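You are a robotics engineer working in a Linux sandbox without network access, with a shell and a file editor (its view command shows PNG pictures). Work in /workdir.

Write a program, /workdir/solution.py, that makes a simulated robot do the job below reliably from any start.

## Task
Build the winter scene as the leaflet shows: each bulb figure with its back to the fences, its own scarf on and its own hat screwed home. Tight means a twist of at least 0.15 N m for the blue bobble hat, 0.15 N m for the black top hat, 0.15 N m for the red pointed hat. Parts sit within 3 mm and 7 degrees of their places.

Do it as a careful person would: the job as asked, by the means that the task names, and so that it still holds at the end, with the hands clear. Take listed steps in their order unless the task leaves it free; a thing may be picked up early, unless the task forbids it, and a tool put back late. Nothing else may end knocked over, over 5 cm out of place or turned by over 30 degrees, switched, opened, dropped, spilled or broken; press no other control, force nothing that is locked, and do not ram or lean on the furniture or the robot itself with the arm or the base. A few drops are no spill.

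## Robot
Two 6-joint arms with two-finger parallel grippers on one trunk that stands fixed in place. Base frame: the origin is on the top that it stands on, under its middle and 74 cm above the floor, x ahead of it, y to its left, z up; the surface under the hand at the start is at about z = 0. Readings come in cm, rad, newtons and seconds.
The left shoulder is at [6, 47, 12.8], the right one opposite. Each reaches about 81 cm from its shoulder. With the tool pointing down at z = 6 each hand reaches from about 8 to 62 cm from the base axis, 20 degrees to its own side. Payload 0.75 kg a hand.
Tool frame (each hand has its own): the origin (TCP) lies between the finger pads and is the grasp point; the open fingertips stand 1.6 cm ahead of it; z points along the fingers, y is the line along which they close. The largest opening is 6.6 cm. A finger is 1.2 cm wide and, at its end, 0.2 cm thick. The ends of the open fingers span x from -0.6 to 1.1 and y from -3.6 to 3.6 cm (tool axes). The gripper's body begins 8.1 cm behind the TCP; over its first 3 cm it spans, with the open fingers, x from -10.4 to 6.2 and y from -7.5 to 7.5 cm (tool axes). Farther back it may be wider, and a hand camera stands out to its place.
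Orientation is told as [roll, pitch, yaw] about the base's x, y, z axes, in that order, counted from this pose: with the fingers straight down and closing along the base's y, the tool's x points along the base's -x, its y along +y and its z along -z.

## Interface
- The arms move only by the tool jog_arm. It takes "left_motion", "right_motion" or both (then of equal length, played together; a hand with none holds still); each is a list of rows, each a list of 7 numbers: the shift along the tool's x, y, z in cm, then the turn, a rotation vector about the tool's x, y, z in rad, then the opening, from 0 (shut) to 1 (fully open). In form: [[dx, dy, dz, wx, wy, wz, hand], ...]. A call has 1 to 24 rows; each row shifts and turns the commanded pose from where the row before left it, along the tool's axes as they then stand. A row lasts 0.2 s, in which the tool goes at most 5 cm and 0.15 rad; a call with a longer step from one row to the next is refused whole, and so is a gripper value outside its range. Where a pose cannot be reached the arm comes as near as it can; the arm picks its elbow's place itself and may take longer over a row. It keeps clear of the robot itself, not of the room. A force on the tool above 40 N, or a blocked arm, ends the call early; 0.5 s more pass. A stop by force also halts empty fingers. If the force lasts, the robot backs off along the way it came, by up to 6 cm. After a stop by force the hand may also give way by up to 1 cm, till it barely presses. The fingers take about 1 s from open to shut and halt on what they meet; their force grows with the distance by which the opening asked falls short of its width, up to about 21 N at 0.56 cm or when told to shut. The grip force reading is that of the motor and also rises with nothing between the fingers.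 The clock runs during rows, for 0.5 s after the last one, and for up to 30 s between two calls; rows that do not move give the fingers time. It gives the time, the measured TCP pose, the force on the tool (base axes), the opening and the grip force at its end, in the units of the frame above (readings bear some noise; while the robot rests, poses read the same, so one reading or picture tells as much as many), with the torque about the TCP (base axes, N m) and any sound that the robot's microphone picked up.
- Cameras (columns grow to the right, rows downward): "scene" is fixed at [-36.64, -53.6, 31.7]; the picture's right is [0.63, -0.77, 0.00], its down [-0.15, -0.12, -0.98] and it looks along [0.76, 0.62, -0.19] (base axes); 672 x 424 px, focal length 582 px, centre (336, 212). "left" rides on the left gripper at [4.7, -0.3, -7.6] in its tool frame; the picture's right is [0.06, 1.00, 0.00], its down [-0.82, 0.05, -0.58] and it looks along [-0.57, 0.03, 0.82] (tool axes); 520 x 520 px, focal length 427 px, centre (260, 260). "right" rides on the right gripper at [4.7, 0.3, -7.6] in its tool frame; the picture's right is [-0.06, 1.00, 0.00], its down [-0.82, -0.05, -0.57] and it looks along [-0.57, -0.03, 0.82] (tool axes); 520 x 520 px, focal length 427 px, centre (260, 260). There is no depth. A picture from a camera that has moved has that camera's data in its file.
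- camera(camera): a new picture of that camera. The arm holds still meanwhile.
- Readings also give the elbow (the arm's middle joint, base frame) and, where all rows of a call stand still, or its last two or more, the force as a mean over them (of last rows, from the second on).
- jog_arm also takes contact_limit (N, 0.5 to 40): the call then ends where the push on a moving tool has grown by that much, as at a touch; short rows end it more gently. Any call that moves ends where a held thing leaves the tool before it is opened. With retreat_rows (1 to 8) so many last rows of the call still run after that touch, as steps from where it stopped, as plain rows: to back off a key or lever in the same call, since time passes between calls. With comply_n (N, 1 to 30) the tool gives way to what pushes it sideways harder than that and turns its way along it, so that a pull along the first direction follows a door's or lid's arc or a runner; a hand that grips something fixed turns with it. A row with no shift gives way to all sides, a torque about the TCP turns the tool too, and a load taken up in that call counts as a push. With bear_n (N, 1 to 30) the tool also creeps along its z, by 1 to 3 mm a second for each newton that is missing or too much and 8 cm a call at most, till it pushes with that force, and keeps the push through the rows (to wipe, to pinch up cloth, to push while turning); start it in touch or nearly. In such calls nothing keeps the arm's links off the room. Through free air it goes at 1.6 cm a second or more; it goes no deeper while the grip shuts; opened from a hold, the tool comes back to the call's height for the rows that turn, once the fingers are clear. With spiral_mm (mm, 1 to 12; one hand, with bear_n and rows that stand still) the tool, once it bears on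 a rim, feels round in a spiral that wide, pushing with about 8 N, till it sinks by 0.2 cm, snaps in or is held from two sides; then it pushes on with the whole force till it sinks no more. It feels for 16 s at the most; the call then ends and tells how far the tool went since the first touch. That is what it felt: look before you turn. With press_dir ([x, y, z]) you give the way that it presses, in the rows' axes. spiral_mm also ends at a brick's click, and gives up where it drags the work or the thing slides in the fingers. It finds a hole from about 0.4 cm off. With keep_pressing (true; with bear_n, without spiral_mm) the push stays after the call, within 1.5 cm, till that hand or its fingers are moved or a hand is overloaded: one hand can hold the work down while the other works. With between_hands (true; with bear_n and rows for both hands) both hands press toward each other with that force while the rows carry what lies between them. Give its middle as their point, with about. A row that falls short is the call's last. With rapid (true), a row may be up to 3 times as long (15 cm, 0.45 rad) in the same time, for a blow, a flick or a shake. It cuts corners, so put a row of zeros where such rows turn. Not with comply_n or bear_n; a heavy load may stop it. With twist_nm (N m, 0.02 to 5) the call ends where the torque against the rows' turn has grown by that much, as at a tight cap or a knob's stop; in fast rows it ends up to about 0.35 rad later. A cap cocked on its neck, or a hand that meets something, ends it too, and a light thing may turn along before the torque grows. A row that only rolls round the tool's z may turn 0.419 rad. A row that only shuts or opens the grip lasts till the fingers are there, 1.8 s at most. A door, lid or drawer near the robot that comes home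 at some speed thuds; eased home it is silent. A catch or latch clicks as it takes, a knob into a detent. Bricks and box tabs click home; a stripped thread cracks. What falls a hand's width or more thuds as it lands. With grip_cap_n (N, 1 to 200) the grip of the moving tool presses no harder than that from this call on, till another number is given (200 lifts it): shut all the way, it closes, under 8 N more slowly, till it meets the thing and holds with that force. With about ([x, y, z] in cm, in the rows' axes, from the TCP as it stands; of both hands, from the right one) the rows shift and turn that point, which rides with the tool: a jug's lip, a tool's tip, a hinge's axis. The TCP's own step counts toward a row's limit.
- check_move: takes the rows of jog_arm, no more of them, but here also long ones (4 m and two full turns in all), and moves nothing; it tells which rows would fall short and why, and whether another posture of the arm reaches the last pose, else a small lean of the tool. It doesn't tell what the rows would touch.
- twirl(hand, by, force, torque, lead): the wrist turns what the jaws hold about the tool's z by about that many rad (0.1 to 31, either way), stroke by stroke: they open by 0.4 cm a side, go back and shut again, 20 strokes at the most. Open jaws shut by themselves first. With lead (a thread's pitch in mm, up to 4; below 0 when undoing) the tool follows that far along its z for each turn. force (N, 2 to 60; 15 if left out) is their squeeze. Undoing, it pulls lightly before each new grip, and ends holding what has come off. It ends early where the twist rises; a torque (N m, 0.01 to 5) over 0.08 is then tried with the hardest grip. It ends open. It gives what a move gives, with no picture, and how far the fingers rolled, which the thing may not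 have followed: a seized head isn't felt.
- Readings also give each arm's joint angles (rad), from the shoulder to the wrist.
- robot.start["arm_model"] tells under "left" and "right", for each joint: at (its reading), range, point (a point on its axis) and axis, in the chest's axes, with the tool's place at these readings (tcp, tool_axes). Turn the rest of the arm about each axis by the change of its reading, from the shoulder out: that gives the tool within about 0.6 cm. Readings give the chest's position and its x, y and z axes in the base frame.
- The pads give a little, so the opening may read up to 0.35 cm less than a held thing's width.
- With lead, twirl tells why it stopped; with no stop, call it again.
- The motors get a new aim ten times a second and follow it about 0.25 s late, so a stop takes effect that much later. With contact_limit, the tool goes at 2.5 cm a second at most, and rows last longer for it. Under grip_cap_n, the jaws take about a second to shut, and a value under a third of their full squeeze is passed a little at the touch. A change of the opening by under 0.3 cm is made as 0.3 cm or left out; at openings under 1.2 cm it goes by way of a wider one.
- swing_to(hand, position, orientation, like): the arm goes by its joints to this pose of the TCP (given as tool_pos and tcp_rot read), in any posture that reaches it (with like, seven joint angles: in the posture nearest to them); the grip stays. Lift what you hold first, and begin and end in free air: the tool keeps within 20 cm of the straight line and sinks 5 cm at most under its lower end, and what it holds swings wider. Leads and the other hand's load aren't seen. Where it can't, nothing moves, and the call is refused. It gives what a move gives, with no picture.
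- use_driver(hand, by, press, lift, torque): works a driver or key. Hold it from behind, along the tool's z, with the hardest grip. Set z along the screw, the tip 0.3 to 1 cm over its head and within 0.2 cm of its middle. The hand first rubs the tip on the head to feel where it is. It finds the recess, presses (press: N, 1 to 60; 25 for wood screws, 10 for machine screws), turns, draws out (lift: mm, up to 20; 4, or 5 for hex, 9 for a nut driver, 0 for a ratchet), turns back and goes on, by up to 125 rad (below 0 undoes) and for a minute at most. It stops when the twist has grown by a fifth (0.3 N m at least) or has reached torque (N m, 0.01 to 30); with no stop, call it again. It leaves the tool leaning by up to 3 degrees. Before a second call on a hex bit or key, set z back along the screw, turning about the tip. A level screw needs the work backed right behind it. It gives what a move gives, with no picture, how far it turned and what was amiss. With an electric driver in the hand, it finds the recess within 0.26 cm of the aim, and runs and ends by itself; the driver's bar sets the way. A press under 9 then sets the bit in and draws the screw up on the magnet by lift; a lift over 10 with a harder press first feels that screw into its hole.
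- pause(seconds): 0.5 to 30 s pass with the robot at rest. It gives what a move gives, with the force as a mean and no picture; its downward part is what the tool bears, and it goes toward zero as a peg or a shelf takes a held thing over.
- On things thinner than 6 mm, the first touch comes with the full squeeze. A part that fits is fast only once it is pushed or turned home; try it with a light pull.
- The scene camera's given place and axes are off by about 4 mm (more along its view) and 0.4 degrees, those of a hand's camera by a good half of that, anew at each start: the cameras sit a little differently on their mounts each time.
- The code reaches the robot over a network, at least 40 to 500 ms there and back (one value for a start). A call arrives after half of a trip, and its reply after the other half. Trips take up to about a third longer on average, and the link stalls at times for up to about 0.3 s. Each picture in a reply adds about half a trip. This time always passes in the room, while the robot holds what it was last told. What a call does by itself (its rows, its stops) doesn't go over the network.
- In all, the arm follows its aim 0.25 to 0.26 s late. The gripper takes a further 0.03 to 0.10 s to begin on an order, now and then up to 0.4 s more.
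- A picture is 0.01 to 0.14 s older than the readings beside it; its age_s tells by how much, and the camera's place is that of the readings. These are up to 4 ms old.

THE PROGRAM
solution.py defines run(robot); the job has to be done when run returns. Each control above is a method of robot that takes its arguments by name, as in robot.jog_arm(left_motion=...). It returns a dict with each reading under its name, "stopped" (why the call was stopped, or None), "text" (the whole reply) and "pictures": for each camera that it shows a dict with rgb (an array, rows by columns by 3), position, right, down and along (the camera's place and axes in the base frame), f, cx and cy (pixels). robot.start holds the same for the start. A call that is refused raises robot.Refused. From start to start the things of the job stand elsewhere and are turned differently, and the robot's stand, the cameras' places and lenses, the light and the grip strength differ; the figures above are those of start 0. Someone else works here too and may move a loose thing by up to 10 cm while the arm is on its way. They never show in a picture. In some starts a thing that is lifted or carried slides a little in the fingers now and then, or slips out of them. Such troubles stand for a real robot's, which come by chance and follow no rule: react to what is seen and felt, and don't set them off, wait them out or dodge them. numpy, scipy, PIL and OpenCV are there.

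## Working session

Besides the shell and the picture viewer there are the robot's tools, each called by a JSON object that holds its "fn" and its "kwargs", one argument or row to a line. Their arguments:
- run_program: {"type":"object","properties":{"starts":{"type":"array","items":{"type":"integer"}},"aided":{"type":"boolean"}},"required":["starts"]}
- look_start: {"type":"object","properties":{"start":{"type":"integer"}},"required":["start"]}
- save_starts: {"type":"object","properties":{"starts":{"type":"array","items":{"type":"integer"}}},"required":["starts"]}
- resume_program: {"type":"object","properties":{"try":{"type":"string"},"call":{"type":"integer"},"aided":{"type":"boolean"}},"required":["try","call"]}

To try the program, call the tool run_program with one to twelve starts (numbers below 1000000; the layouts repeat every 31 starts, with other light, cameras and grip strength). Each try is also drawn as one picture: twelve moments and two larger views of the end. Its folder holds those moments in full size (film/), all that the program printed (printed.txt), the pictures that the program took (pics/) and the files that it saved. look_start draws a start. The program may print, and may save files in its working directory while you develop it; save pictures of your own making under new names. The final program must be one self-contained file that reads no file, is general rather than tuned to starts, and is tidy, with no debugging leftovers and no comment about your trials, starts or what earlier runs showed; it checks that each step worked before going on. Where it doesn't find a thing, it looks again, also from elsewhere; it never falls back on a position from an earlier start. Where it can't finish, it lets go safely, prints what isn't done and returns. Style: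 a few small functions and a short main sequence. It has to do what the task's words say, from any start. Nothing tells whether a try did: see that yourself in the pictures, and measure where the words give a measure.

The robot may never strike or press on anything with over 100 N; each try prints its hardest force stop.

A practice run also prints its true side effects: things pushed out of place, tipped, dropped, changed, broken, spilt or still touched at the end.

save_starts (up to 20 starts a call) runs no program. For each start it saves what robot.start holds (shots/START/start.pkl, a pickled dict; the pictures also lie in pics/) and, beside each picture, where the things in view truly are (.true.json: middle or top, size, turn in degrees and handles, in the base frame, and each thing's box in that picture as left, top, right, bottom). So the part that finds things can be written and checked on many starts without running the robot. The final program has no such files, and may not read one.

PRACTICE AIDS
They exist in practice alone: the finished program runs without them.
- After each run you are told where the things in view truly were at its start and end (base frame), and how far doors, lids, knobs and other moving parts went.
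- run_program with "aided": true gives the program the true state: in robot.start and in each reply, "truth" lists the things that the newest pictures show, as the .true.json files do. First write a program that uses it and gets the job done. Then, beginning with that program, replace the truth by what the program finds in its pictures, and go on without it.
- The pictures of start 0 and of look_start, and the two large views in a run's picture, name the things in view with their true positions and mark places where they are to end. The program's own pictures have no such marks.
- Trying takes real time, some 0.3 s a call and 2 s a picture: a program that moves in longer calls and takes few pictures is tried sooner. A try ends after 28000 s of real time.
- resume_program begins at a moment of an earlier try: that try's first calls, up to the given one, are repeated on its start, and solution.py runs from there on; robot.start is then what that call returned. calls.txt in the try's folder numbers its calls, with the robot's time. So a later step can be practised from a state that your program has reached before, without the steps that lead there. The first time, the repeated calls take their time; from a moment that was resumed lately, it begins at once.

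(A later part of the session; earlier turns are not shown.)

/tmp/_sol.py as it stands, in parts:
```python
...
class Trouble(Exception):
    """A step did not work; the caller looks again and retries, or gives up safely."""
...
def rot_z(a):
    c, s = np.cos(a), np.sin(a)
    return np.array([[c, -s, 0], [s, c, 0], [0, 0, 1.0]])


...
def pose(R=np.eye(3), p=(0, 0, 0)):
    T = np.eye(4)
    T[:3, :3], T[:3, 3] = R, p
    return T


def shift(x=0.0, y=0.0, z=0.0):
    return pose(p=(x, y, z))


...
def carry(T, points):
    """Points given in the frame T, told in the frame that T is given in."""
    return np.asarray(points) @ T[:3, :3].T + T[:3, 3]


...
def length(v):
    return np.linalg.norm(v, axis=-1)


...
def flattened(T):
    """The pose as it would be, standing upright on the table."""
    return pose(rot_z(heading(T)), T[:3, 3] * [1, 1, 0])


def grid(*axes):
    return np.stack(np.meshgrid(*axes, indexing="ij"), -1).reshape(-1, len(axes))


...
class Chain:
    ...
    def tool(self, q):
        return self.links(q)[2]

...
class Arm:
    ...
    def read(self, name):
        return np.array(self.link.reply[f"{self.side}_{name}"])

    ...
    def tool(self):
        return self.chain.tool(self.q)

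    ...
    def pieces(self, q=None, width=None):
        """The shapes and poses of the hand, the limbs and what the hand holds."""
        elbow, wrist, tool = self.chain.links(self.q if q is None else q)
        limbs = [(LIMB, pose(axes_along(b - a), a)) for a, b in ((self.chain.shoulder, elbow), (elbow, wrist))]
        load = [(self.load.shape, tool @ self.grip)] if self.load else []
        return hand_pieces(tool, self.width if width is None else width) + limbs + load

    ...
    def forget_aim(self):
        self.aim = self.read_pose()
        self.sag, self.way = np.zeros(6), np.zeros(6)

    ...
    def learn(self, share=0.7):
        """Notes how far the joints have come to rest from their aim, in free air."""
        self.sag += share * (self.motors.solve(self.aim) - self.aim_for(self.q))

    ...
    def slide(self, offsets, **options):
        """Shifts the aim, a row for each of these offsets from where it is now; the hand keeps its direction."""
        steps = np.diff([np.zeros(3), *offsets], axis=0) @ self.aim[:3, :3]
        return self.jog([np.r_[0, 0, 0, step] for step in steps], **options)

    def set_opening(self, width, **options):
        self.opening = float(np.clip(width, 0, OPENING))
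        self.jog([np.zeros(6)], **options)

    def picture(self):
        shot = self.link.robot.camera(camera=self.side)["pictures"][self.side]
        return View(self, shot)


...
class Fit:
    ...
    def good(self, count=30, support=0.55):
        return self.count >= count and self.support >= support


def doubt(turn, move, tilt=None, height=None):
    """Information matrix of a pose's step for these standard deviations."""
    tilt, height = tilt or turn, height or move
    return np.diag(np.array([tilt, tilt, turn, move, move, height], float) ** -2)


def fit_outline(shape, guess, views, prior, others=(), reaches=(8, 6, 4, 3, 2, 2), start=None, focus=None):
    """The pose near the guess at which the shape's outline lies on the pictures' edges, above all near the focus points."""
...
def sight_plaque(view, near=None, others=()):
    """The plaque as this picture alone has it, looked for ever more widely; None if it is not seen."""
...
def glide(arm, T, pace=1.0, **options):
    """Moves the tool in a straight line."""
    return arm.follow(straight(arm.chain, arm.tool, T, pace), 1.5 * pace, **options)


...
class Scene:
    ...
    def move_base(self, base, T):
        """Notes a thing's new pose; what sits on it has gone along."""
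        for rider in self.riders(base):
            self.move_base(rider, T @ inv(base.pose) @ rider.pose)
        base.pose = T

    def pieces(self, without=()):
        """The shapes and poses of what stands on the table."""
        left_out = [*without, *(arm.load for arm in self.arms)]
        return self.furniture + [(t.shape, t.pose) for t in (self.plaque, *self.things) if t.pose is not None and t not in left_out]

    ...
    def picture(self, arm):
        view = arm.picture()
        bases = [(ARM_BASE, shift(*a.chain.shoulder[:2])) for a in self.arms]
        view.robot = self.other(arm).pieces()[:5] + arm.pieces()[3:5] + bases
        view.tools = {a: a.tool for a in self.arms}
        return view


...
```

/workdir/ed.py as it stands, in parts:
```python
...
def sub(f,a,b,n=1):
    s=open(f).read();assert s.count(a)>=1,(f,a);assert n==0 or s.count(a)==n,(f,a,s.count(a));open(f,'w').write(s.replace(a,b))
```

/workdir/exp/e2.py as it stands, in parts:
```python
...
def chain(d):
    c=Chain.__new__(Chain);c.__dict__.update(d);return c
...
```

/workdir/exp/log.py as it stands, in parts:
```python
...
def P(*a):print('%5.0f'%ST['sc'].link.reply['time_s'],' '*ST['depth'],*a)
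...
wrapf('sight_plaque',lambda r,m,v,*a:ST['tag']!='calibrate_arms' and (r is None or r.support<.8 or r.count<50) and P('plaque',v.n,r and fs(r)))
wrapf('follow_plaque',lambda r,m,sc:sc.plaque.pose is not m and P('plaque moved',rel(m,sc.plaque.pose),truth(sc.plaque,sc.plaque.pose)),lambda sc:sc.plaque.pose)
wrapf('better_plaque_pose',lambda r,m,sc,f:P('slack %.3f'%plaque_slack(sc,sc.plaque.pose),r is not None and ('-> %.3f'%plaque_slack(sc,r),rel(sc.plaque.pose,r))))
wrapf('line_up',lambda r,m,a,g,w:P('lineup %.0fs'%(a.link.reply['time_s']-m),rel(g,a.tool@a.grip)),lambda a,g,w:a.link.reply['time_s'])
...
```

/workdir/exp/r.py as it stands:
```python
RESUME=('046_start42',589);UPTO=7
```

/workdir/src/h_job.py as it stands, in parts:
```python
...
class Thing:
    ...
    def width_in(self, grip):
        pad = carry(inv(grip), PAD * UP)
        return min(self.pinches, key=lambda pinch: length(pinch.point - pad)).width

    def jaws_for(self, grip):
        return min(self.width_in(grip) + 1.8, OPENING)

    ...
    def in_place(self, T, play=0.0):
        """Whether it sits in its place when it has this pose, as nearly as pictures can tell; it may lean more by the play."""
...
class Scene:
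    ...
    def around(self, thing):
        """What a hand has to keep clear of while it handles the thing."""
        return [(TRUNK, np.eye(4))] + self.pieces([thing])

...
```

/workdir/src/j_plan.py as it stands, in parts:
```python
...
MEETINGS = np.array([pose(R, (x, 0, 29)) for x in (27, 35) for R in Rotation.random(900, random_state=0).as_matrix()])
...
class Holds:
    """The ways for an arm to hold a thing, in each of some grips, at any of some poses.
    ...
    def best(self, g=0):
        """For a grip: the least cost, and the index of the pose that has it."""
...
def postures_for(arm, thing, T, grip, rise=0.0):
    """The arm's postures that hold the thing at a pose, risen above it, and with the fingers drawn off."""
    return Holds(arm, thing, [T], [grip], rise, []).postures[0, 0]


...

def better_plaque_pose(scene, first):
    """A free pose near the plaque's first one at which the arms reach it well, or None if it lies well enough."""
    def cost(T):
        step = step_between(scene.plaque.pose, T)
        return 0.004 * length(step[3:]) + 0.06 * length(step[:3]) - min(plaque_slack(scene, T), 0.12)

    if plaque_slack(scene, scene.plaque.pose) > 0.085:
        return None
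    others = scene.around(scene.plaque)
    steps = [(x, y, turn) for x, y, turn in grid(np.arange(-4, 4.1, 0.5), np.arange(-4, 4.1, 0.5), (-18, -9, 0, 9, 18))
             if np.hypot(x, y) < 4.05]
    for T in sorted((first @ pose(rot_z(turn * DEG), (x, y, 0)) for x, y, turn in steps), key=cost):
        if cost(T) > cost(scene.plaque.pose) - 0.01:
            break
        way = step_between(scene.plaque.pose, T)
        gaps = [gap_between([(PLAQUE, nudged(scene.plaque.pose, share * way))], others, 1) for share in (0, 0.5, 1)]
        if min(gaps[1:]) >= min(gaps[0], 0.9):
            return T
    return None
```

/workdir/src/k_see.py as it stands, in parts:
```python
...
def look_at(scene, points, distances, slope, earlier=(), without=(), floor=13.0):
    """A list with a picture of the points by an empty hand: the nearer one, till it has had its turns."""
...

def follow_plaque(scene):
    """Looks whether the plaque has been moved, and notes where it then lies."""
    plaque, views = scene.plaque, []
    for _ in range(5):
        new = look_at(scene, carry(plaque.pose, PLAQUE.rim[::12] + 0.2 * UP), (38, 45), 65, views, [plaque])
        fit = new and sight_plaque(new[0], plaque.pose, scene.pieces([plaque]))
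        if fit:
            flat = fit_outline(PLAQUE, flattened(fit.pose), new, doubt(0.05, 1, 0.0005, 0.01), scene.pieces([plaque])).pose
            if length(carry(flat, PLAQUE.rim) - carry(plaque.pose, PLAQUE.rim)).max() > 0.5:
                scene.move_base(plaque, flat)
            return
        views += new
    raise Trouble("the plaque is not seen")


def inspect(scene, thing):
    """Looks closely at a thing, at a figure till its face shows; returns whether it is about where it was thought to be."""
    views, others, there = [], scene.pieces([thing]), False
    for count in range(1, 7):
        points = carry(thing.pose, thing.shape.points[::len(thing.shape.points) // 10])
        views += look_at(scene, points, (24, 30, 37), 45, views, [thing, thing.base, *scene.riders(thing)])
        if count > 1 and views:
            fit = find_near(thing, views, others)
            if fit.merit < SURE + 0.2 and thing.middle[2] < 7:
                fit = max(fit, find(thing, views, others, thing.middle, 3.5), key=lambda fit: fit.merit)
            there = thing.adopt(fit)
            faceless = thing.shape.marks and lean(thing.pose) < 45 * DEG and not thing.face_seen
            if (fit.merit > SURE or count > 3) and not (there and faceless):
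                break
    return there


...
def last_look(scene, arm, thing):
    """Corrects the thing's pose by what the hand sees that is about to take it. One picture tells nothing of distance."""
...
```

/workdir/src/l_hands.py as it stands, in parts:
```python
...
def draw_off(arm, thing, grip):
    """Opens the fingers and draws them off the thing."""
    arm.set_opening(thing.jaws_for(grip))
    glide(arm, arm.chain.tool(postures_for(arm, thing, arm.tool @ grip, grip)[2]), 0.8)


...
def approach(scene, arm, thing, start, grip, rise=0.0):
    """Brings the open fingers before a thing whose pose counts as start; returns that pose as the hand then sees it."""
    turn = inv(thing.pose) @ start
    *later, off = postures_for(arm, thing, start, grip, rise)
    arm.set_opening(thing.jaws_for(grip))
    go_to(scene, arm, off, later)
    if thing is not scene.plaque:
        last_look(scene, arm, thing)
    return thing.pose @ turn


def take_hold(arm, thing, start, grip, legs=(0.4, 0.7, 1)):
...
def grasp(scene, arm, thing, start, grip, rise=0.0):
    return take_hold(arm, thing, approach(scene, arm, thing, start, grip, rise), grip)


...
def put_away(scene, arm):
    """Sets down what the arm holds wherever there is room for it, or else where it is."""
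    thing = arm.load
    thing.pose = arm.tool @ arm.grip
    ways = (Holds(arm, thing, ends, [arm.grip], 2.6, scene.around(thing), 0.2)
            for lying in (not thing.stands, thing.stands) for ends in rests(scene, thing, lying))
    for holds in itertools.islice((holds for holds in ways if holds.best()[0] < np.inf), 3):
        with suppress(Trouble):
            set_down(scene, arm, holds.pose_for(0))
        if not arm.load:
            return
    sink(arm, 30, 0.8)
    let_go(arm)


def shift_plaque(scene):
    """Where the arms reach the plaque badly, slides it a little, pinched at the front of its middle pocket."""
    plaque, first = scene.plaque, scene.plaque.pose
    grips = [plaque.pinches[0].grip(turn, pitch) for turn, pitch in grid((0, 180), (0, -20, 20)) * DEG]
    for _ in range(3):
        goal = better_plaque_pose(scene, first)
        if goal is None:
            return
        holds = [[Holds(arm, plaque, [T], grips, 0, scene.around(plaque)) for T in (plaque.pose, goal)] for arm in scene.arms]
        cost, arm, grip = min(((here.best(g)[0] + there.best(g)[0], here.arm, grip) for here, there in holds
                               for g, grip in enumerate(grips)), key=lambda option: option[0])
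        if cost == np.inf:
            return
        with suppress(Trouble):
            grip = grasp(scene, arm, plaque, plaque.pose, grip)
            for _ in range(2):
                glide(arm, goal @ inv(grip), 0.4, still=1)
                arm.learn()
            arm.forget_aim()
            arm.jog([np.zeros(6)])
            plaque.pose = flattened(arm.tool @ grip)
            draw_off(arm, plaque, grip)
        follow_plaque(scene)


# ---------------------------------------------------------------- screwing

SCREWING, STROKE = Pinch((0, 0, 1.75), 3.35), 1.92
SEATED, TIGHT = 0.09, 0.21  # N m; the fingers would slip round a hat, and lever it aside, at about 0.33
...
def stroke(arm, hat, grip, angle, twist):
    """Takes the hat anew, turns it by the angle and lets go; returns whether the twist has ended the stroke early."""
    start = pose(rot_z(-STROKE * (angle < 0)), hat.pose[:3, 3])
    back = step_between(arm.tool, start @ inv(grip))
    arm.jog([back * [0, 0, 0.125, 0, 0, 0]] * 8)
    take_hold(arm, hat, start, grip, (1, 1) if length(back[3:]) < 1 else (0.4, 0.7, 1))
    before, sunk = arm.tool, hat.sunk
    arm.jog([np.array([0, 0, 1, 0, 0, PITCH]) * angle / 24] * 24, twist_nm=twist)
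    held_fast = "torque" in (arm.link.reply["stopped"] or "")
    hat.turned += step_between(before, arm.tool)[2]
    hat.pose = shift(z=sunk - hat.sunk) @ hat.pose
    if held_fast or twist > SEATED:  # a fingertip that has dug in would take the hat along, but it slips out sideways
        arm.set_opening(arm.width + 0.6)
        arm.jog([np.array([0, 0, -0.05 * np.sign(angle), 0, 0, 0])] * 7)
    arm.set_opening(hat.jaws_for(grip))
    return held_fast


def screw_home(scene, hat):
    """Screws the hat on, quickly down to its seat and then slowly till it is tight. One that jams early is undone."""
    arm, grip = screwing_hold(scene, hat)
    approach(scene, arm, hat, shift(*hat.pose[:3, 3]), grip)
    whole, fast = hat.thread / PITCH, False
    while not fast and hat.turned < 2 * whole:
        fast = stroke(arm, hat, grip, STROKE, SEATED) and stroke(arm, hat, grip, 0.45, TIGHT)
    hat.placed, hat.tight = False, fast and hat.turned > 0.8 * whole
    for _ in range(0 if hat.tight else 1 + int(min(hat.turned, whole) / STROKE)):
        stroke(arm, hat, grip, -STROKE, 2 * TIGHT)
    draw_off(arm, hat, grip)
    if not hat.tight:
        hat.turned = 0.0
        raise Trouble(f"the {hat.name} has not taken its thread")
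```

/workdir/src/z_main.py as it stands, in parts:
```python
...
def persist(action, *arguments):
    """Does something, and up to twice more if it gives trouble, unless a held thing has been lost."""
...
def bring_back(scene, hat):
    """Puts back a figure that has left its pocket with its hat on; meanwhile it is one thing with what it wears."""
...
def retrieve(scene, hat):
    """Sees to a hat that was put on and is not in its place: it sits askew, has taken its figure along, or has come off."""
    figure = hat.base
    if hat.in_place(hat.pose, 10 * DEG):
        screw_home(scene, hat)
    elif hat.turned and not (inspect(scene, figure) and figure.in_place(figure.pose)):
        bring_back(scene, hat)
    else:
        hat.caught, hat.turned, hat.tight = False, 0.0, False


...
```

```bash
cd /workdir && cp -r src old/src_1000 && cat ed.py && cat > _e.py <<'E'
from ed import sub
sub('k_see.py','''def follow_plaque(scene):
    """Looks whether the plaque has been moved, and notes where it then lies."""
    plaque, views = scene.plaque, []
    for _ in range(5):
        new = look_at(scene, carry(plaque.pose, PLAQUE.rim[::12] + 0.2 * UP), (38, 45), 65, views, [plaque])
        fit = new and sight_plaque(new[0], plaque.pose, scene.pieces([plaque]))
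        if fit:
            flat = fit_outline(PLAQUE, flattened(fit.pose), new, doubt(0.05, 1, 0.0005, 0.01), scene.pieces([plaque])).pose
            if length(carry(flat, PLAQUE.rim) - carry(plaque.pose, PLAQUE.rim)).max() > 0.5:
                scene.move_base(plaque, flat)
            return
        views += new
    raise Trouble("the plaque is not seen")
''','''def shows_plaque_at(scene, view, T, support=0.75):
    fit = fit_outline(PLAQUE, T, [view], doubt(0.02, 0.4, 0.004, 0.1), scene.pieces([scene.plaque]), (9, 7, 5, 4, 3, 2, 2))
    return fit.good(18, support) and length(carry(fit.pose, PLAQUE.rim) - carry(T, PLAQUE.rim)).max() < 0.5


def follow_plaque(scene):
    """Looks whether the plaque has been moved; a new place is believed once a second picture bears it out."""
    plaque, views, places = scene.plaque, [], [scene.plaque.pose]
    for _ in range(8):
        for view in look_at(scene, carry(places[-1], PLAQUE.rim[::12] + 0.2 * UP), (38, 45), 65, views[-2:], [plaque]):
            for T in places:
                if shows_plaque_at(scene, view, T):
                    return scene.move_base(plaque, T)
            fit = sight_plaque(view, plaque.pose, scene.pieces([plaque]))
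            if fit:
                flat = doubt(0.05, 1, 0.0005, 0.01)
                places.append(fit_outline(PLAQUE, flattened(fit.pose), [view], flat, scene.pieces([plaque])).pose)
            views.append(view)
    raise Trouble("the plaque is not seen")
''')
sub('l_hands.py','''    if thing is not scene.plaque:
        last_look(scene, arm, thing)
''','''    if thing is not scene.plaque:
        last_look(scene, arm, thing)
    elif not shows_plaque_at(scene, scene.picture(arm), thing.pose, 0.5):
        raise Trouble("the plaque is no longer where it was")
''')
E
grep -n "def sub" -A8 ed.py | head -12; cat > _t.py <<'E'
from rl import *
import glob
E
```

```text
import re
def sub(f,a,b,n=1):
    s=open(f).read();assert s.count(a)>=1,(f,a);assert n==0 or s.count(a)==n,(f,a,s.count(a));open(f,'w').write(s.replace(a,b))
2:def sub(f,a,b,n=1):
3-    s=open(f).read();assert s.count(a)>=1,(f,a);assert n==0 or s.count(a)==n,(f,a,s.count(a));open(f,'w').write(s.replace(a,b))
```

```bash
cd /workdir && cat > _e.py <<'E'
from ed import sub
K,L,Z,H='src/k_see.py','src/l_hands.py','src/z_main.py','src/h_job.py'
s=open(K).read();a=s.index('def follow_plaque');b=s.index('def inspect')
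open(K,'w').write(s[:a]+'''def follow_plaque(scene):
    """Looks whether the plaque has been moved; a new place is believed once a second picture bears it out."""
    plaque, others, views, places = scene.plaque, scene.pieces([scene.plaque]), [], [scene.plaque.pose]
    for _ in range(8):
        for view in look_at(scene, carry(places[-1], PLAQUE.rim[::12] + 0.2 * UP), (38, 45), 65, views, [plaque]):
            for T in places:
                fit = fit_outline(PLAQUE, T, [view], doubt(0.02, 0.4, 0.004, 0.1), others, (9, 7, 5, 4, 3, 2, 2))
                if fit.good(18, 0.75) and length(carry(fit.pose, PLAQUE.rim) - carry(T, PLAQUE.rim)).max() < 0.5:
                    scene.move_base(plaque, T)
                    return
            fit = sight_plaque(view, plaque.pose, others)
            if fit:
                places.append(fit_outline(PLAQUE, flattened(fit.pose), [view], doubt(0.05, 1, 0.0005, 0.01), others).pose)
            views.append(view)
    raise Trouble("the plaque is not seen")


'''+s[b:])
s=open(L).read();a=s.index('def shift_plaque');b=s.index('\n\n# ---------------------------------------------------------------- screwing')
open(L,'w').write(s[:a]+'''def shift_plaque(scene):
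    """Where the arms reach the plaque badly, slides it a little, pinched at the front of its middle pocket."""
    follow_plaque(scene)
    plaque, goal = scene.plaque, better_plaque_pose(scene)
    if goal is None:
        return
    grips = [plaque.pinches[0].grip(turn, pitch) for turn, pitch in grid((0, 180), (0, -20, 20)) * DEG]
    holds = [[Holds(arm, plaque, [T], grips, 0, scene.around(plaque)) for T in (plaque.pose, goal)] for arm in scene.arms]
    cost, arm, grip = min(((here.best(g)[0] + there.best(g)[0], here.arm, grip) for here, there in holds
                           for g, grip in enumerate(grips)), key=lambda option: option[0])
    if cost < np.inf:
        grip = grasp(scene, arm, plaque, plaque.pose, grip)
        for _ in range(2):
            glide(arm, goal @ inv(grip), 0.4, still=1)
            arm.learn()
        arm.forget_aim()
        arm.jog([np.zeros(6)])
        plaque.pose = flattened(arm.tool @ grip)
        draw_off(arm, plaque, grip)
        follow_plaque(scene)
'''+s[b:])
sub('src/j_plan.py','''def better_plaque_pose(scene, first):
    """A free pose near the plaque's first one at which the arms reach it well, or None if it lies well enough."""''','''def better_plaque_pose(scene):
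    """A free pose near the plaque's own at which the arms reach it well, or None if it lies well enough."""''')
sub('src/j_plan.py','(first @ pose(rot_z(turn * DEG), (x, y, 0))','(scene.plaque.pose @ pose(rot_z(turn * DEG), (x, y, 0))')
sub(Z,'        shift_plaque(scene)\n','        persist(shift_plaque, scene)\n')
sub(L,'''    """Opens the fingers and draws them off the thing."""
    arm.set_opening(thing.jaws_for(grip))
    glide(arm, arm.chain.tool(postures_for(arm, thing, arm.tool @ grip, grip)[2]), 0.8)''','''    """Opens the fingers and draws them off the thing; slowly, since it may cling to a pad."""
    arm.set_opening(thing.jaws_for(grip))
    glide(arm, arm.chain.tool(postures_for(arm, thing, arm.tool @ grip, grip)[2]), 0.3)''')
sub(H,'''        return min(self.width_in(grip) + 1.8, OPENING)''','''        return min(self.width_in(grip) + (3.0 if self.thread else 1.8), OPENING)''')
sub(L,'stroke(arm, hat, grip, 0.45, TIGHT)','stroke(arm, hat, grip, 0.65, TIGHT)')
sub(L,'''    hat.pose = shift(z=sunk - hat.sunk) @ hat.pose
''','''    hat.pose = shift(z=sunk - hat.sunk) @ hat.pose
    if arm.width < 0.8 * SCREWING.width:
        arm.slide([UP * height for height in np.linspace(0.5, 7, 14)])
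        raise Trouble(f"the fingers have slipped off the {hat.name}")
''')
sub(Z,'''    elif hat.turned and not (inspect(scene, figure) and figure.in_place(figure.pose)):
        bring_back(scene, hat)
    else:
        hat.caught, hat.turned, hat.tight = False, 0.0, False
''','''    elif inspect(scene, figure) and figure.in_place(figure.pose):
        hat.caught, hat.turned, hat.tight = False, 0.0, False
    else:
        bring_back(scene, hat)
''')
sub('exp/log.py',"lambda r,m,sc,f:P('slack","lambda r,m,sc:P('slack")
sub('exp/log.py',"lambda r,m,sc:sc.plaque.pose is not m and","lambda r,m,sc:length(sc.plaque.pose-m).max()>1e-9 and")
E
python3 _e.py && cat _p1.py
```

```text
from dev import *
seed=int(sys.argv[2]) if len(sys.argv)>2 else 0
for n in eval(sys.argv[1]):
    sc=truth_scene(n,seed);out=[];t0=time.time()
    s0=plaque_slack(sc,sc.plaque.pose);T=better_plaque_pose(sc,sc.plaque.pose)
    if T is not None:out.append('plaque %.2f>%.2f by %s %.0f'%(s0,plaque_slack(sc,T),(T-sc.plaque.pose)[:2,3].round(1),wrap(heading(T)-heading(sc.plaque.pose))/DEG));sc.plaque.pose=T
    elif s0<.085:out.append('PLAQUE STUCK %.2f'%s0)
    for step in sc.steps:
        for th in step*2:
            if th.placed:continue
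            if th.pose is None:th.pose=th.places()[0];th.placed=True;continue
            s=''
            try:
                for k in range(4):
                    t=time.time();M=plan_moves(sc,th)
                    for m in M:
                        th.pose=m.end;p=carry(inv(m.grip),PAD*UP)
                        s+=' %s%.0f'%(m.arm.side[0],180-lean(m.grip)/DEG)+('@%.1f,%.1f'%(p[0],p[2]) if length(p-th.pinches[0].point)>.1 else '')+('' if m.last else '>%s%s'%('L'*int(lean(m.end)>1),m.end[:3,3].round()))
                    s+=' (%.0fs)'%(time.time()-t) if time.time()-t>3 else ''
                    if m.last:th.pose=th.pose@shift(z=-th.thread);th.placed=True;break
                if k or len(M)>1 or lean(m.grip)<135*DEG:out.append(th.name+s)
            except Trouble as e:out.append(th.name+s+' FAIL(%.0fs)'%(time.time()-t))
    print(n,' | '.join(out),'%.0fs'%(time.time()-t0),flush=True)
```

```bash
cd /workdir && cat > _e.py <<'E'
from ed import sub
sub('src/l_hands.py','''        draw_off(arm, plaque, grip)
        follow_plaque(scene)
''','''        draw_off(arm, plaque, grip)
''')
sub('src/z_main.py','''        persist(shift_plaque, scene)
''','''        with suppress(Trouble):
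            persist(shift_plaque, scene)
''')
sub('_p1.py','better_plaque_pose(sc,sc.plaque.pose)','better_plaque_pose(sc)')
E
python3 _e.py; nproc; head -20 dev.py; cat build.sh
```

```text
2
import glob,pickle,sys,time,json,os
import numpy as np
src=''.join(open(f).read() for f in sorted(glob.glob('/workdir/src/[a-y]_*.py')))
open('/tmp/_sol.py','w').write(src)
exec(compile(src,'/tmp/_sol.py','exec'))
from mont import mont
np.set_printoptions(precision=2,suppress=True,linewidth=170)
class Fake:
    def __init__(s,start): s.start=start
def arms_for(start):
    r=Fake(start);return {s:Arm(Link(r),s) for s in('left','right')}
def view_of(A,l):
    a=A[l['side']];a.link.reply=l['read'];p=dict(l['pic'])
    if p['rgb'].ndim<3:p['rgb']=cv2.imdecode(p['rgb'],1)
    v=View(a,p);o=other(A,l);v.tools={a:a.tool,o:o.tool};v.robot=o.pieces()+a.pieces()[3:5]+[(ARM_BASE,shift(6,y)) for y in(47,-47)];return v
def draw(view,pieces,scale=1,im=None,col=(0,255,0),hide=True):
    if im is None: im=cv2.resize(view.rgb[:,:,::-1],None,fx=scale,fy=scale,interpolation=cv2.INTER_CUBIC)
    for shape,T in pieces:
        P,N,_=shape.outline(carry(inv(T),view.eye));W=carry(T,P)
        ok=~hidden(view.eye,W+.12*N@T[:3,:3].T,[(shape,T)]) if hide and shape is not PLAQUE else np.ones(len(W),bool)
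#!/bin/bash
# usage: build.sh [dev files...]  -> solution.py
cd /workdir; cat src/[a-y]_*.py "$@" > solution.py; python3 -c "import ast;ast.parse(open('solution.py').read())"; wc -l solution.py
```

```bash
cd /workdir && (timeout 560 python3 _p1.py "range(0,31,2)" > /tmp/p_a.txt 2>&1 &) ; sleep 3; timeout 555 python3 _p1.py "range(1,31,2)" > /tmp/p_b.txt 2>&1; sleep 5; sort -n /tmp/p_a.txt /tmp/p_b.txt | cut -c1-330
```

```text
0 plaque 0.03>0.12 by [3.7 1.5] 0 | pointed hat r70 4s
1 plaque 0.01>0.10 by [3.8 1.3] 0 | pointed hat r70 5s
2 plaque -0.00>0.09 by [ 3.9 -1.2] 0 | pointed hat r70 4s
3 plaque 0.00>0.11 by [3.7 1.6] 0 | pointed hat r100>L[19. -4.  2.] r60 4s
4 elf l90>[56. 46.  0.] l0 | pointed hat r70 5s
5 pointed hat r70 3s
6 plaque -0.20>0.13 by [-1.7 -1.1] 0 | pointed hat r70 3s
7 bobble hat r50 | pointed hat r80 3s
8 plaque 0.08>0.12 by [ 1.8 -0.4] 0 | pointed hat r60 4s
9 plaque 0.03>0.12 by [3.8 1.3] 0 4s
10 pointed hat r100>L[19. -4.  2.] r60 4s
11 pointed hat l70 4s
12 yellow scarf r50@-0.0,1.1 | bobble hat r50 | pointed hat r60 | right tree l90@0.0,3.5>[35.  0. 29.] r0 6s
13 pointed hat r60 4s
14 penguin l100>L[58. 37.  4.] (5s) l80>[52. 44.  0.] l0 | elf l80>[52. 46.  0.] l0 | yellow scarf r50@-0.0,1.1 | top hat r50 | pointed hat r80 9s
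15 pointed hat r70 3s
16 pointed hat r70 | left fence l60@-3.1,5.0>[35.  0. 29.] r0 | right tree l50@-0.0,3.5>[35.  0. 29.] r20 7s
17 pointed hat r70 4s
18 purple scarf l50@-0.0,1.1 | pointed hat FAIL(1s) | pointed hat FAIL(1s) 6s
19 yellow scarf r0@0.0,1.1>[18. -8.  0.] l20@0.0,1.1 | bobble hat r50 | pointed hat r70 5s
20 plaque 0.06>0.12 by [2.5 0.7] 0 | pointed hat r100>L[18. -4.  2.] r60 4s
21 pointed hat l70 3s
22 plaque 0.07>0.12 by [2.1 0.3] 0 | snowman l120>L[37. 25.  4.] (4s) l70>[39. 21.  0.] l0 | pointed hat r80 7s
23 elf l80>[18.  0.  0.] r10 | pointed hat r60 | right tree l60 4s
25 pointed hat r90 2s
27 yellow scarf r0@0.0,1.1>[19. -7.  0.] l10@0.0,1.1 | pointed hat r90 7s
29 pointed hat r60 3s
```

```bash
cd /workdir && pkill -f _p1.py; grep -n "jaws_for" src/*.py exp/*.py | cut -c1-200
```

```text
src/h_job.py:79:    def jaws_for(self, grip):
src/j_plan.py:68:            hand, *fingers, upper, fore = self.arm.pieces(q, self.thing.jaws_for(self.grips[g]))[:5]
src/j_plan.py:167:            if gap_between(*(hand_pieces(inv(g), thing.jaws_for(g)) for g in (first, grip)), 0.9) < 0.9:
src/l_hands.py:7:    arm.set_opening(thing.jaws_for(grip))
src/l_hands.py:23:    arm.set_opening(thing.jaws_for(grip))
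src/l_hands.py:233:    arm.set_opening(hat.jaws_for(grip))
exp/m.py:57:    th.pose=arm.tool@arm.grip;g=arm.grip;arm.set_opening(jaws_for(th));arm.load=None
exp/m4.py:10:    T=th.pose@inv(grip);before=backed_off(th,T,grip);arm.set_opening(jaws_for(th));go_to(sc,arm,before)
exp/m4.py:19:    arm.forget_aim();arm.set_opening(jaws_for(th));glide(arm,backed_off(th,arm.tool,grip),.8)
exp/p2.py:15:                    hand,*fingers,upper,fore=arm.pieces(q,th.jaws_for(P.grips[g]))[:5]
```

```bash
cd /workdir && cat > _e.py <<'E'
from ed import sub
K,L,Z,H,J='src/k_see.py','src/l_hands.py','src/z_main.py','src/h_job.py','src/j_plan.py'
sub(H,'''    def jaws_for(self, grip):
        return min(self.width_in(grip) + (3.0 if self.thread else 1.8), OPENING)''','''    def jaws_for(self, grip, T):
        """The opening that clears it at this pose; a hat on a figure gets more, to peel it off a pad that it clings to."""
        return min(self.width_in(grip) + (3.0 if self.thread and T[2, 3] > 9 else 1.8), OPENING)''')
sub(J,'self.thing.jaws_for(self.grips[g]))','self.thing.jaws_for(self.grips[g], self.poses[p]))')
sub(J,'thing.jaws_for(g))','thing.jaws_for(g, MEETINGS[0]))')
sub(L,'''    arm.set_opening(thing.jaws_for(grip))
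    glide(arm, arm.chain.tool(postures_for(arm, thing, arm.tool @ grip, grip)[2]), 0.3)''','''    arm.set_opening(thing.jaws_for(grip, arm.tool @ grip))
    glide(arm, arm.chain.tool(postures_for(arm, thing, arm.tool @ grip, grip)[2]), 0.3)''')
sub(L,'''    arm.set_opening(thing.jaws_for(grip))
    go_to''','''    arm.set_opening(thing.jaws_for(grip, start))
    go_to''')
sub(L,'hat.jaws_for(grip))','hat.jaws_for(grip, hat.pose))')
E
python3 _e.py; timeout 300 python3 _p1.py "(18,24,26,28,30,25,27,14)" | cut -c1-300
```

```text
18 purple scarf l50@-0.0,1.1 | pointed hat FAIL(1s) | pointed hat FAIL(1s) 6s
24 plaque 0.07>0.12 by [2.4 0.5] 0 | pointed hat r100>L[18. -8.  2.] r60 | left tree l110@0.0,3.5>L[27.  0. 29.] r30 7s
26 pointed hat r80>L[14.  1.  2.] (3s) l70 7s
28 plaque 0.05>0.12 by [2.8 1.5] 0 | pointed hat r60 4s
30 pointed hat r80 | right tree l80 5s
25 pointed hat r90 2s
27 yellow scarf r0@0.0,1.1>[19. -7.  0.] l10@0.0,1.1 | pointed hat r90 7s
14 penguin l100>L[58. 37.  4.] (5s) l80>[52. 44.  0.] l0 | elf l80>[52. 46.  0.] l0 | yellow scarf r50@-0.0,1.1 | top hat r50 | pointed hat r80 8s
```

```bash
cd /workdir && sed -i 's/(3.0 if self.thread and/(1.8 if self.thread and/' src/h_job.py && timeout 300 python3 _p1.py "(18,)" | cut -c1-300; for s in 1 2 3; do python3 _p1.py "(18,)" $s| cut -c1-300; done;  sed -i 's/(1.8 if self.thread and/(3.0 if self.thread and/' src/h_job.py; for s in 1 2 3; do python3 _p1.py "(18,)" $s| cut -c1-300; done; grep -A3 "== pointed hat [12] " runs/046_start49/out.txt | cut -c1-150;  grep "plan" runs/046_start49/out.txt | cut -c1-150; grep -n "def truth_scene" -A32 dev.py | cut -c1-220
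```

```text
18 purple scarf l50@-0.0,1.1 | pointed hat FAIL(1s) | pointed hat FAIL(1s) 6s
18 purple scarf l50@-0.0,1.1 | pointed hat FAIL(2s) | pointed hat FAIL(2s) 6s
18 purple scarf l50@-0.0,1.1 | pointed hat FAIL(1s) | pointed hat FAIL(1s) 6s
18 purple scarf l50@-0.0,1.1 | pointed hat FAIL(2s) | pointed hat FAIL(2s) 6s
18 purple scarf l50@-0.0,1.1 | pointed hat FAIL(2s) | pointed hat FAIL(2s) 6s
18 purple scarf l50@-0.0,1.1 | pointed hat FAIL(2s) | pointed hat FAIL(2s) 6s
18 purple scarf l50@-0.0,1.1 | pointed hat FAIL(2s) | pointed hat FAIL(2s) 7s
 1402  == pointed hat 1 cpu168 real998 mem417 call636
 1412   near  [123, 124] m1.17(l0.41 s0.76 n196) Terr[-0.08 -0.04  0.15] tilt 108/109 
 1412   plan right p80 @[-0.   0.   1.6] [13.  7.  2.]
 1427   last 125 m0.45(l0.25 s0.53 n55) [ 0.01 -0.03 -0.03] Terr[-0.07 -0.07  0.12] tilt 108/109
--
 1476  == pointed hat 2 cpu180 real1053 mem417 call670
 1486   near  [129, 130] m1.06(l0.29 s0.77 n236) Terr[-0.06 -0.21 -0.07] tilt 108/109 
 1486   plan left p70 @[-0.   0.   1.6] in
 1506   last 131 m0.49(l0.31 s0.48 n56) [-0.01  0.01  0.03] Terr[-0.07 -0.19 -0.04] tilt 108/109
  268   plan left p10 @[-0.  -0.  10.2] in
  429   plan left p0 @[ 0.   0.  10.2] in
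  542   plan left p0 @[ 0.   0.  10.2] in
  650   plan right p0 @[0. 0. 1.] in
  730   plan right p20 @[0.  0.  1.1] in
  827   plan left p50 @[-0.   0.   1.1] in
  928   plan right p0 @[0.  0.  1.6] in
 1150   plan right p20 @[0.  0.  1.6] in
 1412   plan right p80 @[-0.   0.   1.6] [13.  7.  2.]
 1486   plan left p70 @[-0.   0.   1.6] in
 1740   plan left p0 @[-1.4  0.   5. ] in
 1824   plan left p0 @[-3.1  0.   5. ] in
 1874   plan left p0 @[0.  0.  5.2] in
 1972   plan left p0 @[0.  0.  5.2] in
 2030   plan left p10 @[-0.   0.   7.7] in
 2224   plan left p0 @[0.  0.  7.7] in
125:def truth_scene(n,seed=0):
126-    sc=Scene(Fake(pickle.load(open(f'/workdir/shots/{n}/start.pkl','rb'))));T=shot_truth(n);rg=np.random.default_rng(seed+n)
127-    def get(w,sh):
128-        t=[t for t in T if w in t['name']]
129-        if not t:return None
130-        t=t[0];T.remove(t);R=rot_z(t['yaw']*DEG)
131-        if t['tilt']>5:
132-            def bad(R):
133-                P=[(sh,pose(R,t['centre'])@shift(*-sh.middle))];return abs(gap_between(P,[p for p in sc.pieces() if p[0] is not UNSEEN],lowest(P)))
134-            R=min((rot_z(rg.uniform(0,7))@rot_x(t['tilt']*DEG)@R for _ in range(12)),key=bad)
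135-        return pose(R,t['centre'])@shift(*-sh.middle)
136-    sc.plaque.pose=get('plaque',PLAQUE);H=get('hat board',HAT_BOARD);F=get('figure b',FIGURE_BOARD);F=shift(y=60)@H if F is None else F
137-    sc.furniture=[(FIGURE_BOARD,F),(HAT_BOARD,H),(LEAFLET,pose(rot_z(np.pi/2),(H[0,3]+25.5,H[1,3]+30,0))),(WALLS,shift(*(F+H)[:2,3]/2))]
138-    for th in sc.things:th.pose=get(key_of(th),th.shape)
139-    g=sc.ground=Ground.__new__(Ground);bare=np.ones(g.SIZE,np.float32);bare[:3]=0;bare[:,:20]=0;bare[:,-14:]=0;bare[62:]=0
140-    for sh,P in sc.furniture[:3]+[(PLAQUE,sc.plaque.pose)]:g.wipe(bare,P,sh.half[:2]+.5)
141-    for y in(-47,47):cv2.circle(bare,(y+58,0),12,0,-1)
142-    g.room=cv2.distanceTransform(bare.astype(np.uint8),cv2.DIST_L2,0)
143-    return sc
```

```bash
cd /workdir && echo "RESUME=('062_start74',715);UPTO=9" > exp/r.py; ./build.sh src/z_main.py exp/log.py exp/r.py
```

```text
2448 solution.py
```

{"fn": "resume_program", "kwargs": {
  "try": "062_start74",
  "call": 715,
  "aided": true
}}

```text
start 74: the program ran to its end; ended at 1851 s after 234 calls; force stops 0; side effects: none; picture: runs/067_start74/film.png
truly, at the start (base frame, cm): pale blue plaque middle [34.6, 8.1, 0.9], turned -164.0 degrees; penguin bulb middle [44.0, 37.5, 6.6], turned -90.0 degrees; yellow scarf ring middle [31.0, -30.3, 2.0], turned 90.0 degrees; snowman bulb middle [44.0, 30.0, 6.6], turned 0.0 degrees; red scarf ring middle [31.0, -14.7, 2.0], turned 90.0 degrees; elf bulb middle [44.0, 45.0, 6.6], turned -90.0 degrees; purple scarf ring middle [31.0, -22.5, 2.0], turned 90.0 degrees; wooden fir tree middle [36.6, 33.2, 5.7], turned 118.0 degrees; wooden fir tree middle [28.2, 17.3, 1.8], turned -93.0 degrees; craft stick fence middle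 [28.0, 31.5, 4.0], turned -90.0 degrees; blue bobble hat middle [51.4, -29.4, 2.8], turned -7.0 degrees; black top hat middle [41.3, -22.7, 2.5], turned 138.0 degrees; red pointed hat middle [48.4, -15.2, 2.2], turned 14.0 degrees; hat board middle [37.0, -22.5, 0.8], turned -90.0 degrees; figure board middle [37.0, 37.5, 1.2], turned -90.0 degrees; winter scene leaflet middle [62.7, 8.3, 13.3], turned -91.0 degrees
truly, at the end (base frame, cm): pale blue plaque middle [34.6, 8.1, 0.9], turned -165.0 degrees; penguin bulb middle [42.5, 13.2, 6.5], turned -167.0 degrees; yellow scarf ring middle [42.5, 13.2, 7.4], turned 49.0 degrees; snowman bulb middle [33.8, 10.8, 6.5], turned -165.0 degrees; red scarf ring middle [33.7, 10.8, 7.4], turned 92.0 degrees; elf bulb middle [25.1, 8.5, 6.5], turned -166.0 degrees; purple scarf ring middle [25.1, 8.5, 7.4], turned 141.0 degrees; wooden fir tree middle [36.6, 33.2, 5.7], turned 118.0 degrees; craft stick fence middle [27.9, 43.5, 4.0], turned -90.0 degrees; wooden fir tree middle [28.2, 17.3, 1.8], turned -93.0 degrees; craft stick fence middle [28.0, 31.5, 4.0], turned -90.0 degrees; blue bobble hat middle [42.5, 13.2, 12.4], turned 79.0 degrees; black top hat middle [33.8, 10.8, 11.8], turned 41.0 degrees; red pointed hat middle [25.1, 8.5, 13.2], turned -165.0 degrees; yellow t-shirt middle [43.2, -46.9, 3.1], its own corners (two of the hem, then the upper outer ends) [[44.3, -50.1, 0.9], [45.0, -47.5, 0.1], [51.8, -41.1, 0.1], [33.2, -49.6, 0.2]], the middle of its top edge [41.5, -42.5, 0.2], 21% lying open; figure board middle [37.0, 37.5, 1.2], turned -90.0 degrees
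```

```bash
cd /workdir && d=$(ls -d runs/*_start74 | tail -1); grep -v "final" $d/out.txt | sed 's/  */ /g' | cut -c1-170; grep "final.*\(elf\|purple\|pointed\|snow\)" $d/out.txt
```

```text
 1375 == pointed hat 3 cpu2 real1 mem417 call716
 1377 !!MOVED elf bulb [25.1, 8.4, 6.5] -165.0 0 -> [27.8, 1.9, 4.4] -158.0 103
 1377 !!MOVED purple scarf ring [25.2, 8.3, 7.4] 102.0 5 -> [28.5, 0.5, 4.6] -160.0 90
 1382 near [0, 1] m-0.17(l-0.19 s0.11 n27) Terr[-5.89 13.08 11.5 ] tilt 0/103 | d[-0.11 -0.13 0.48] t0.3 y-0.0
 1386 near [0, 1, 2] m-0.14(l-0.21 s0.18 n64) Terr[-6.96 13.67 11.12] tilt 11/103 | d[-1.18 -0.15 0.15] t11.1 y-1.8
 1394 near [0, 1, 2, 3] m-0.16(l-0.23 s0.16 n64) Terr[-4.2 11.25 10.15] tilt 0/103 
 1432 find pointed hat [4, 5, 6, 7, 8, 9, 10, 11] m0.65(l0.04 s0.61 n291) Terr[-0.01 -0.04 -0.03] tilt 103/103
 1442 near [12, 13] m1.00(l0.27 s0.73 n191) Terr[ 0. -0.04 0.04] tilt 103/103 
 1442 retrieve
 1451 near [14, 15] m-0.10(l-0.19 s0.23 n56) Terr[-2.49 6.5 2.03] tilt 4/103 | d[-0.36 -0.43 0.01] t4.4 y4.1
 1451 find elf [14, 15] m0.59(l0.11 s0.47 n164) face Terr[-1.21 2.4 0.12] tilt 104/103
 1460 near [14, 15, 16] m0.49(l0.02 s0.46 n233) Terr[-1.26 2.2 -0.03] tilt 106/103 
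 1460 find elf [14, 15, 16] m0.99(l0.31 s0.68 n267) face Terr[ 0.05 -0.01 -0.04] tilt 104/103
 1460 bring_back
 1460 == elf 3 cpu14 real50 mem417 call754
 1472 near [17, 18] m0.85(l0.19 s0.66 n376) Terr[ 1.02 -2.18 -0.47] tilt 103/103 
 1472 find elf [17, 18] m0.84(l0.18 s0.65 n370) Terr[ 1.01 -2.18 -0.47] tilt 103/103
 1472 plan right p60 @[ 0. 0. 11.7] [18. -8. 0.]
 1478 last 19 m0.32(l0.00 s0.52 n91) [ 0.12 0.04 -0.04] Terr[ 1.13 -2.14 -0.51] tilt 103/103
 1483 grasp right 3.44 [0.04 0. 0.01]
 1485 set_down
 1497 !!MOVED purple scarf ring [28.5, 0.5, 4.6] -160.0 90 -> [17.9, -8.0, 9.5] -12.0 13
 1497 !!MOVED red pointed hat [30.9, -4.7, 2.8] -158.0 103 -> [18.2, -8.0, 15.9] 42.0 1
 1501 load [20, 21, 22] s0.58 n380 d[-0.25 0.27 0.17] t1.0 y10.7 Tmm[ 1.9 -3.3 24.2] tilt 1/1 yaw90
 1508 home d[-0.38 0.27 0.04] t0.9 y-0.2 [ 0. -0.5 6.9] 3.42
 1514 == elf 4 cpu18 real84 mem417 call785
 1516 !!MOVED purple scarf ring [17.9, -8.0, 9.6] -12.0 12 -> [17.9, -8.1, 6.8] -11.0 11
 1516 !!MOVED red pointed hat [18.2, -8.0, 15.9] 42.0 1 -> [18.2, -8.0, 13.2] 42.0 0
 1519 near [23, 24] m0.87(l0.23 s0.64 n259) face Terr[ 0.08 -0.11 2.24] tilt 0/0 yaw0 
 1519 plan left p20 @[ 0. 0. 11.7] in
 1535 last 25 m0.74(l0.04 s0.84 n124) [-0.08 0. 0. ] Terr[-0. -0.11 2.25] tilt 0/0 yaw0
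 1541 grasp left 3.33 [-0.01 0. -0.03]
 1547 !!MOVED purple scarf ring [17.9, -8.1, 6.8] -11.0 11 -> [18.1, -8.1, 9.1] -11.0 11
 1547 !!MOVED red pointed hat [18.2, -8.0, 13.2] 42.0 0 -> [18.3, -8.1, 15.5] 43.0 1
 1565 !!MOVED purple scarf ring [18.1, -8.1, 9.1] -11.0 11 -> [25.4, 8.3, 9.6] 144.0 10
 1565 !!MOVED red pointed hat [18.3, -8.1, 15.5] 43.0 1 -> [25.2, 8.4, 16.0] -163.0 0
 1573 base s0.88 n127 d[-0.01 -0.05 -0.01] t0.0 y-0.4
 1573 load [27, 28, 29] s0.64 n364 d[-0.05 0.01 0.14] t0.4 y-0.0 Tmm[-0.9 -0.3 23.8] tilt 0/0 yaw0
 1579 lineup 6s d[-0.02 0.05 0. ] t0.4 y0.0
 1590 home d[-0.37 0.32 -0.03] t0.5 y-0.2 [-0.7 -1.7 16.1] 3.33
 1597 == elf 5 cpu22 real135 mem417 call830
 1602 !!MOVED purple scarf ring [25.4, 8.4, 9.5] 144.0 11 -> [25.4, 8.3, 7.5] 143.0 10
 1602 !!MOVED red pointed hat [25.2, 8.4, 15.9] -163.0 0 -> [25.2, 8.4, 13.9] -164.0 0
 1607 near [30, 31] m0.77(l0.15 s0.62 n243) face Terr[0.01 0.02 2.38] tilt 0/0 yaw4 | d[-0.05 0.02 0.08] t0.0 y3.5
 1607 review
 1627 near bobble hat [33, 34, 35, 36] m1.00(l0.45 s0.55 n165) Terr[-0.02 -0.03 -0.03] tilt 0/0 | d[0.1 0.02 0.05] t0.0 y4.2
 1627 near top hat [33, 34, 35, 36] m1.10(l0.44 s0.66 n186) Terr[-0.06 -0.04 -0.02] tilt 0/0 | d[ 0.11 -0.06 0.02] t0.0 y0.0
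 1627 == purple scarf 3 cpu26 real152 mem417 call846
 1636 near [37, 38] m0.97(l0.18 s0.88 n136) Terr[ 0.02 0.01 -0.04] tilt 10/10 | d[-0.15 0.13 0.08] t9.8 y2.9
 1636 set_upright
 1636 plan right p40 @[0. 0. 0.8] in
 1644 last 39 m0.24(l0.05 s0.64 n47) [ 0.06 0.02 -0.02] Terr[ 0.08 0.03 -0.06] tilt 10/10
 1650 grasp right 5.43 [0.15 0. 0.17]
 1657 == purple scarf 4 cpu30 real168 mem417 call863
 1663 near [40, 41] m0.91(l0.08 s0.87 n143) Terr[-0.06 -0.02 -0.02] tilt 0/0 | d[-0.04 0.03 0. ] t0.0 y1.2
 1663 == pointed hat 4 cpu31 real172 mem417 call867
 1672 near [42, 43] m1.17(l0.52 s0.65 n168) Terr[-0.11 -0.04 -0.07] tilt 0/0 | d[ 0.08 0.05 -0.02] t0.0 y6.5
 1680 last 44 m0.70(l0.28 s0.75 n83) [-0.01 -0.12 0. ] Terr[-0.05 -0.1 -0.05] tilt 0/0
 1790 turned 1.19 of 1.92 -> 12.6 left True [' w3.33 tq0.14', '! w3.33 tq-0.08']
 1805 turned 0.28 of 0.65 -> 12.9 left True ['! w3.33 tq-0.08', '! w3.36 tq0.02']
 1810 == pointed hat 5 cpu32 real258 mem417 call931
 1821 near [45, 46] m1.15(l0.50 s0.65 n160) Terr[ 0.06 -0.04 -0.05] tilt 0/0 | d[-0.01 -0.04 0.02] t0.0 y-2.2
 1821 review
 1841 near bobble hat [48, 49, 50, 51] m1.00(l0.44 s0.56 n172) Terr[-0.04 -0.01 -0.01] tilt 1/0 | d[ 0.06 -0.04 0.07] t1.0 y-0.7
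 1841 near top hat [48, 49, 50, 51] m1.13(l0.40 s0.73 n203) Terr[-0.06 0. -0.02] tilt 0/0 | d[ 0.07 -0.06 0.02] t0.0 y-1.2
 1841 near pointed hat [48, 49, 50, 51] m1.22(l0.48 s0.74 n153) Terr[ 0.03 -0.08 -0.08] tilt 0/0 | d[ 0.03 0. -0.01] t0.0 y-0.0
 1851 VERDICT ['left fence 29.74 t0 y75', 'right fence 29.64 t0 y75', 'left tree 22.17 t101 y0', 'right tree 17.37 t101 y0'] cpu36 real279
 1851  final snowman [ 0.07 -0.02  0.06] tilt 0 yaw 0.0
 1851  final elf [ 0.07 -0.05  0.06] tilt 0 yaw -1.0
 1851  final purple scarf [ 0.07 -0.05  0.  ] tilt 1 yaw -0.0
 1851  final pointed hat [ 0.07 -0.05  0.05] tilt 0 yaw 0.0
```

```bash
cd /workdir && ./build.sh src/z_main.py exp/log.py
```

```text
2447 solution.py
```

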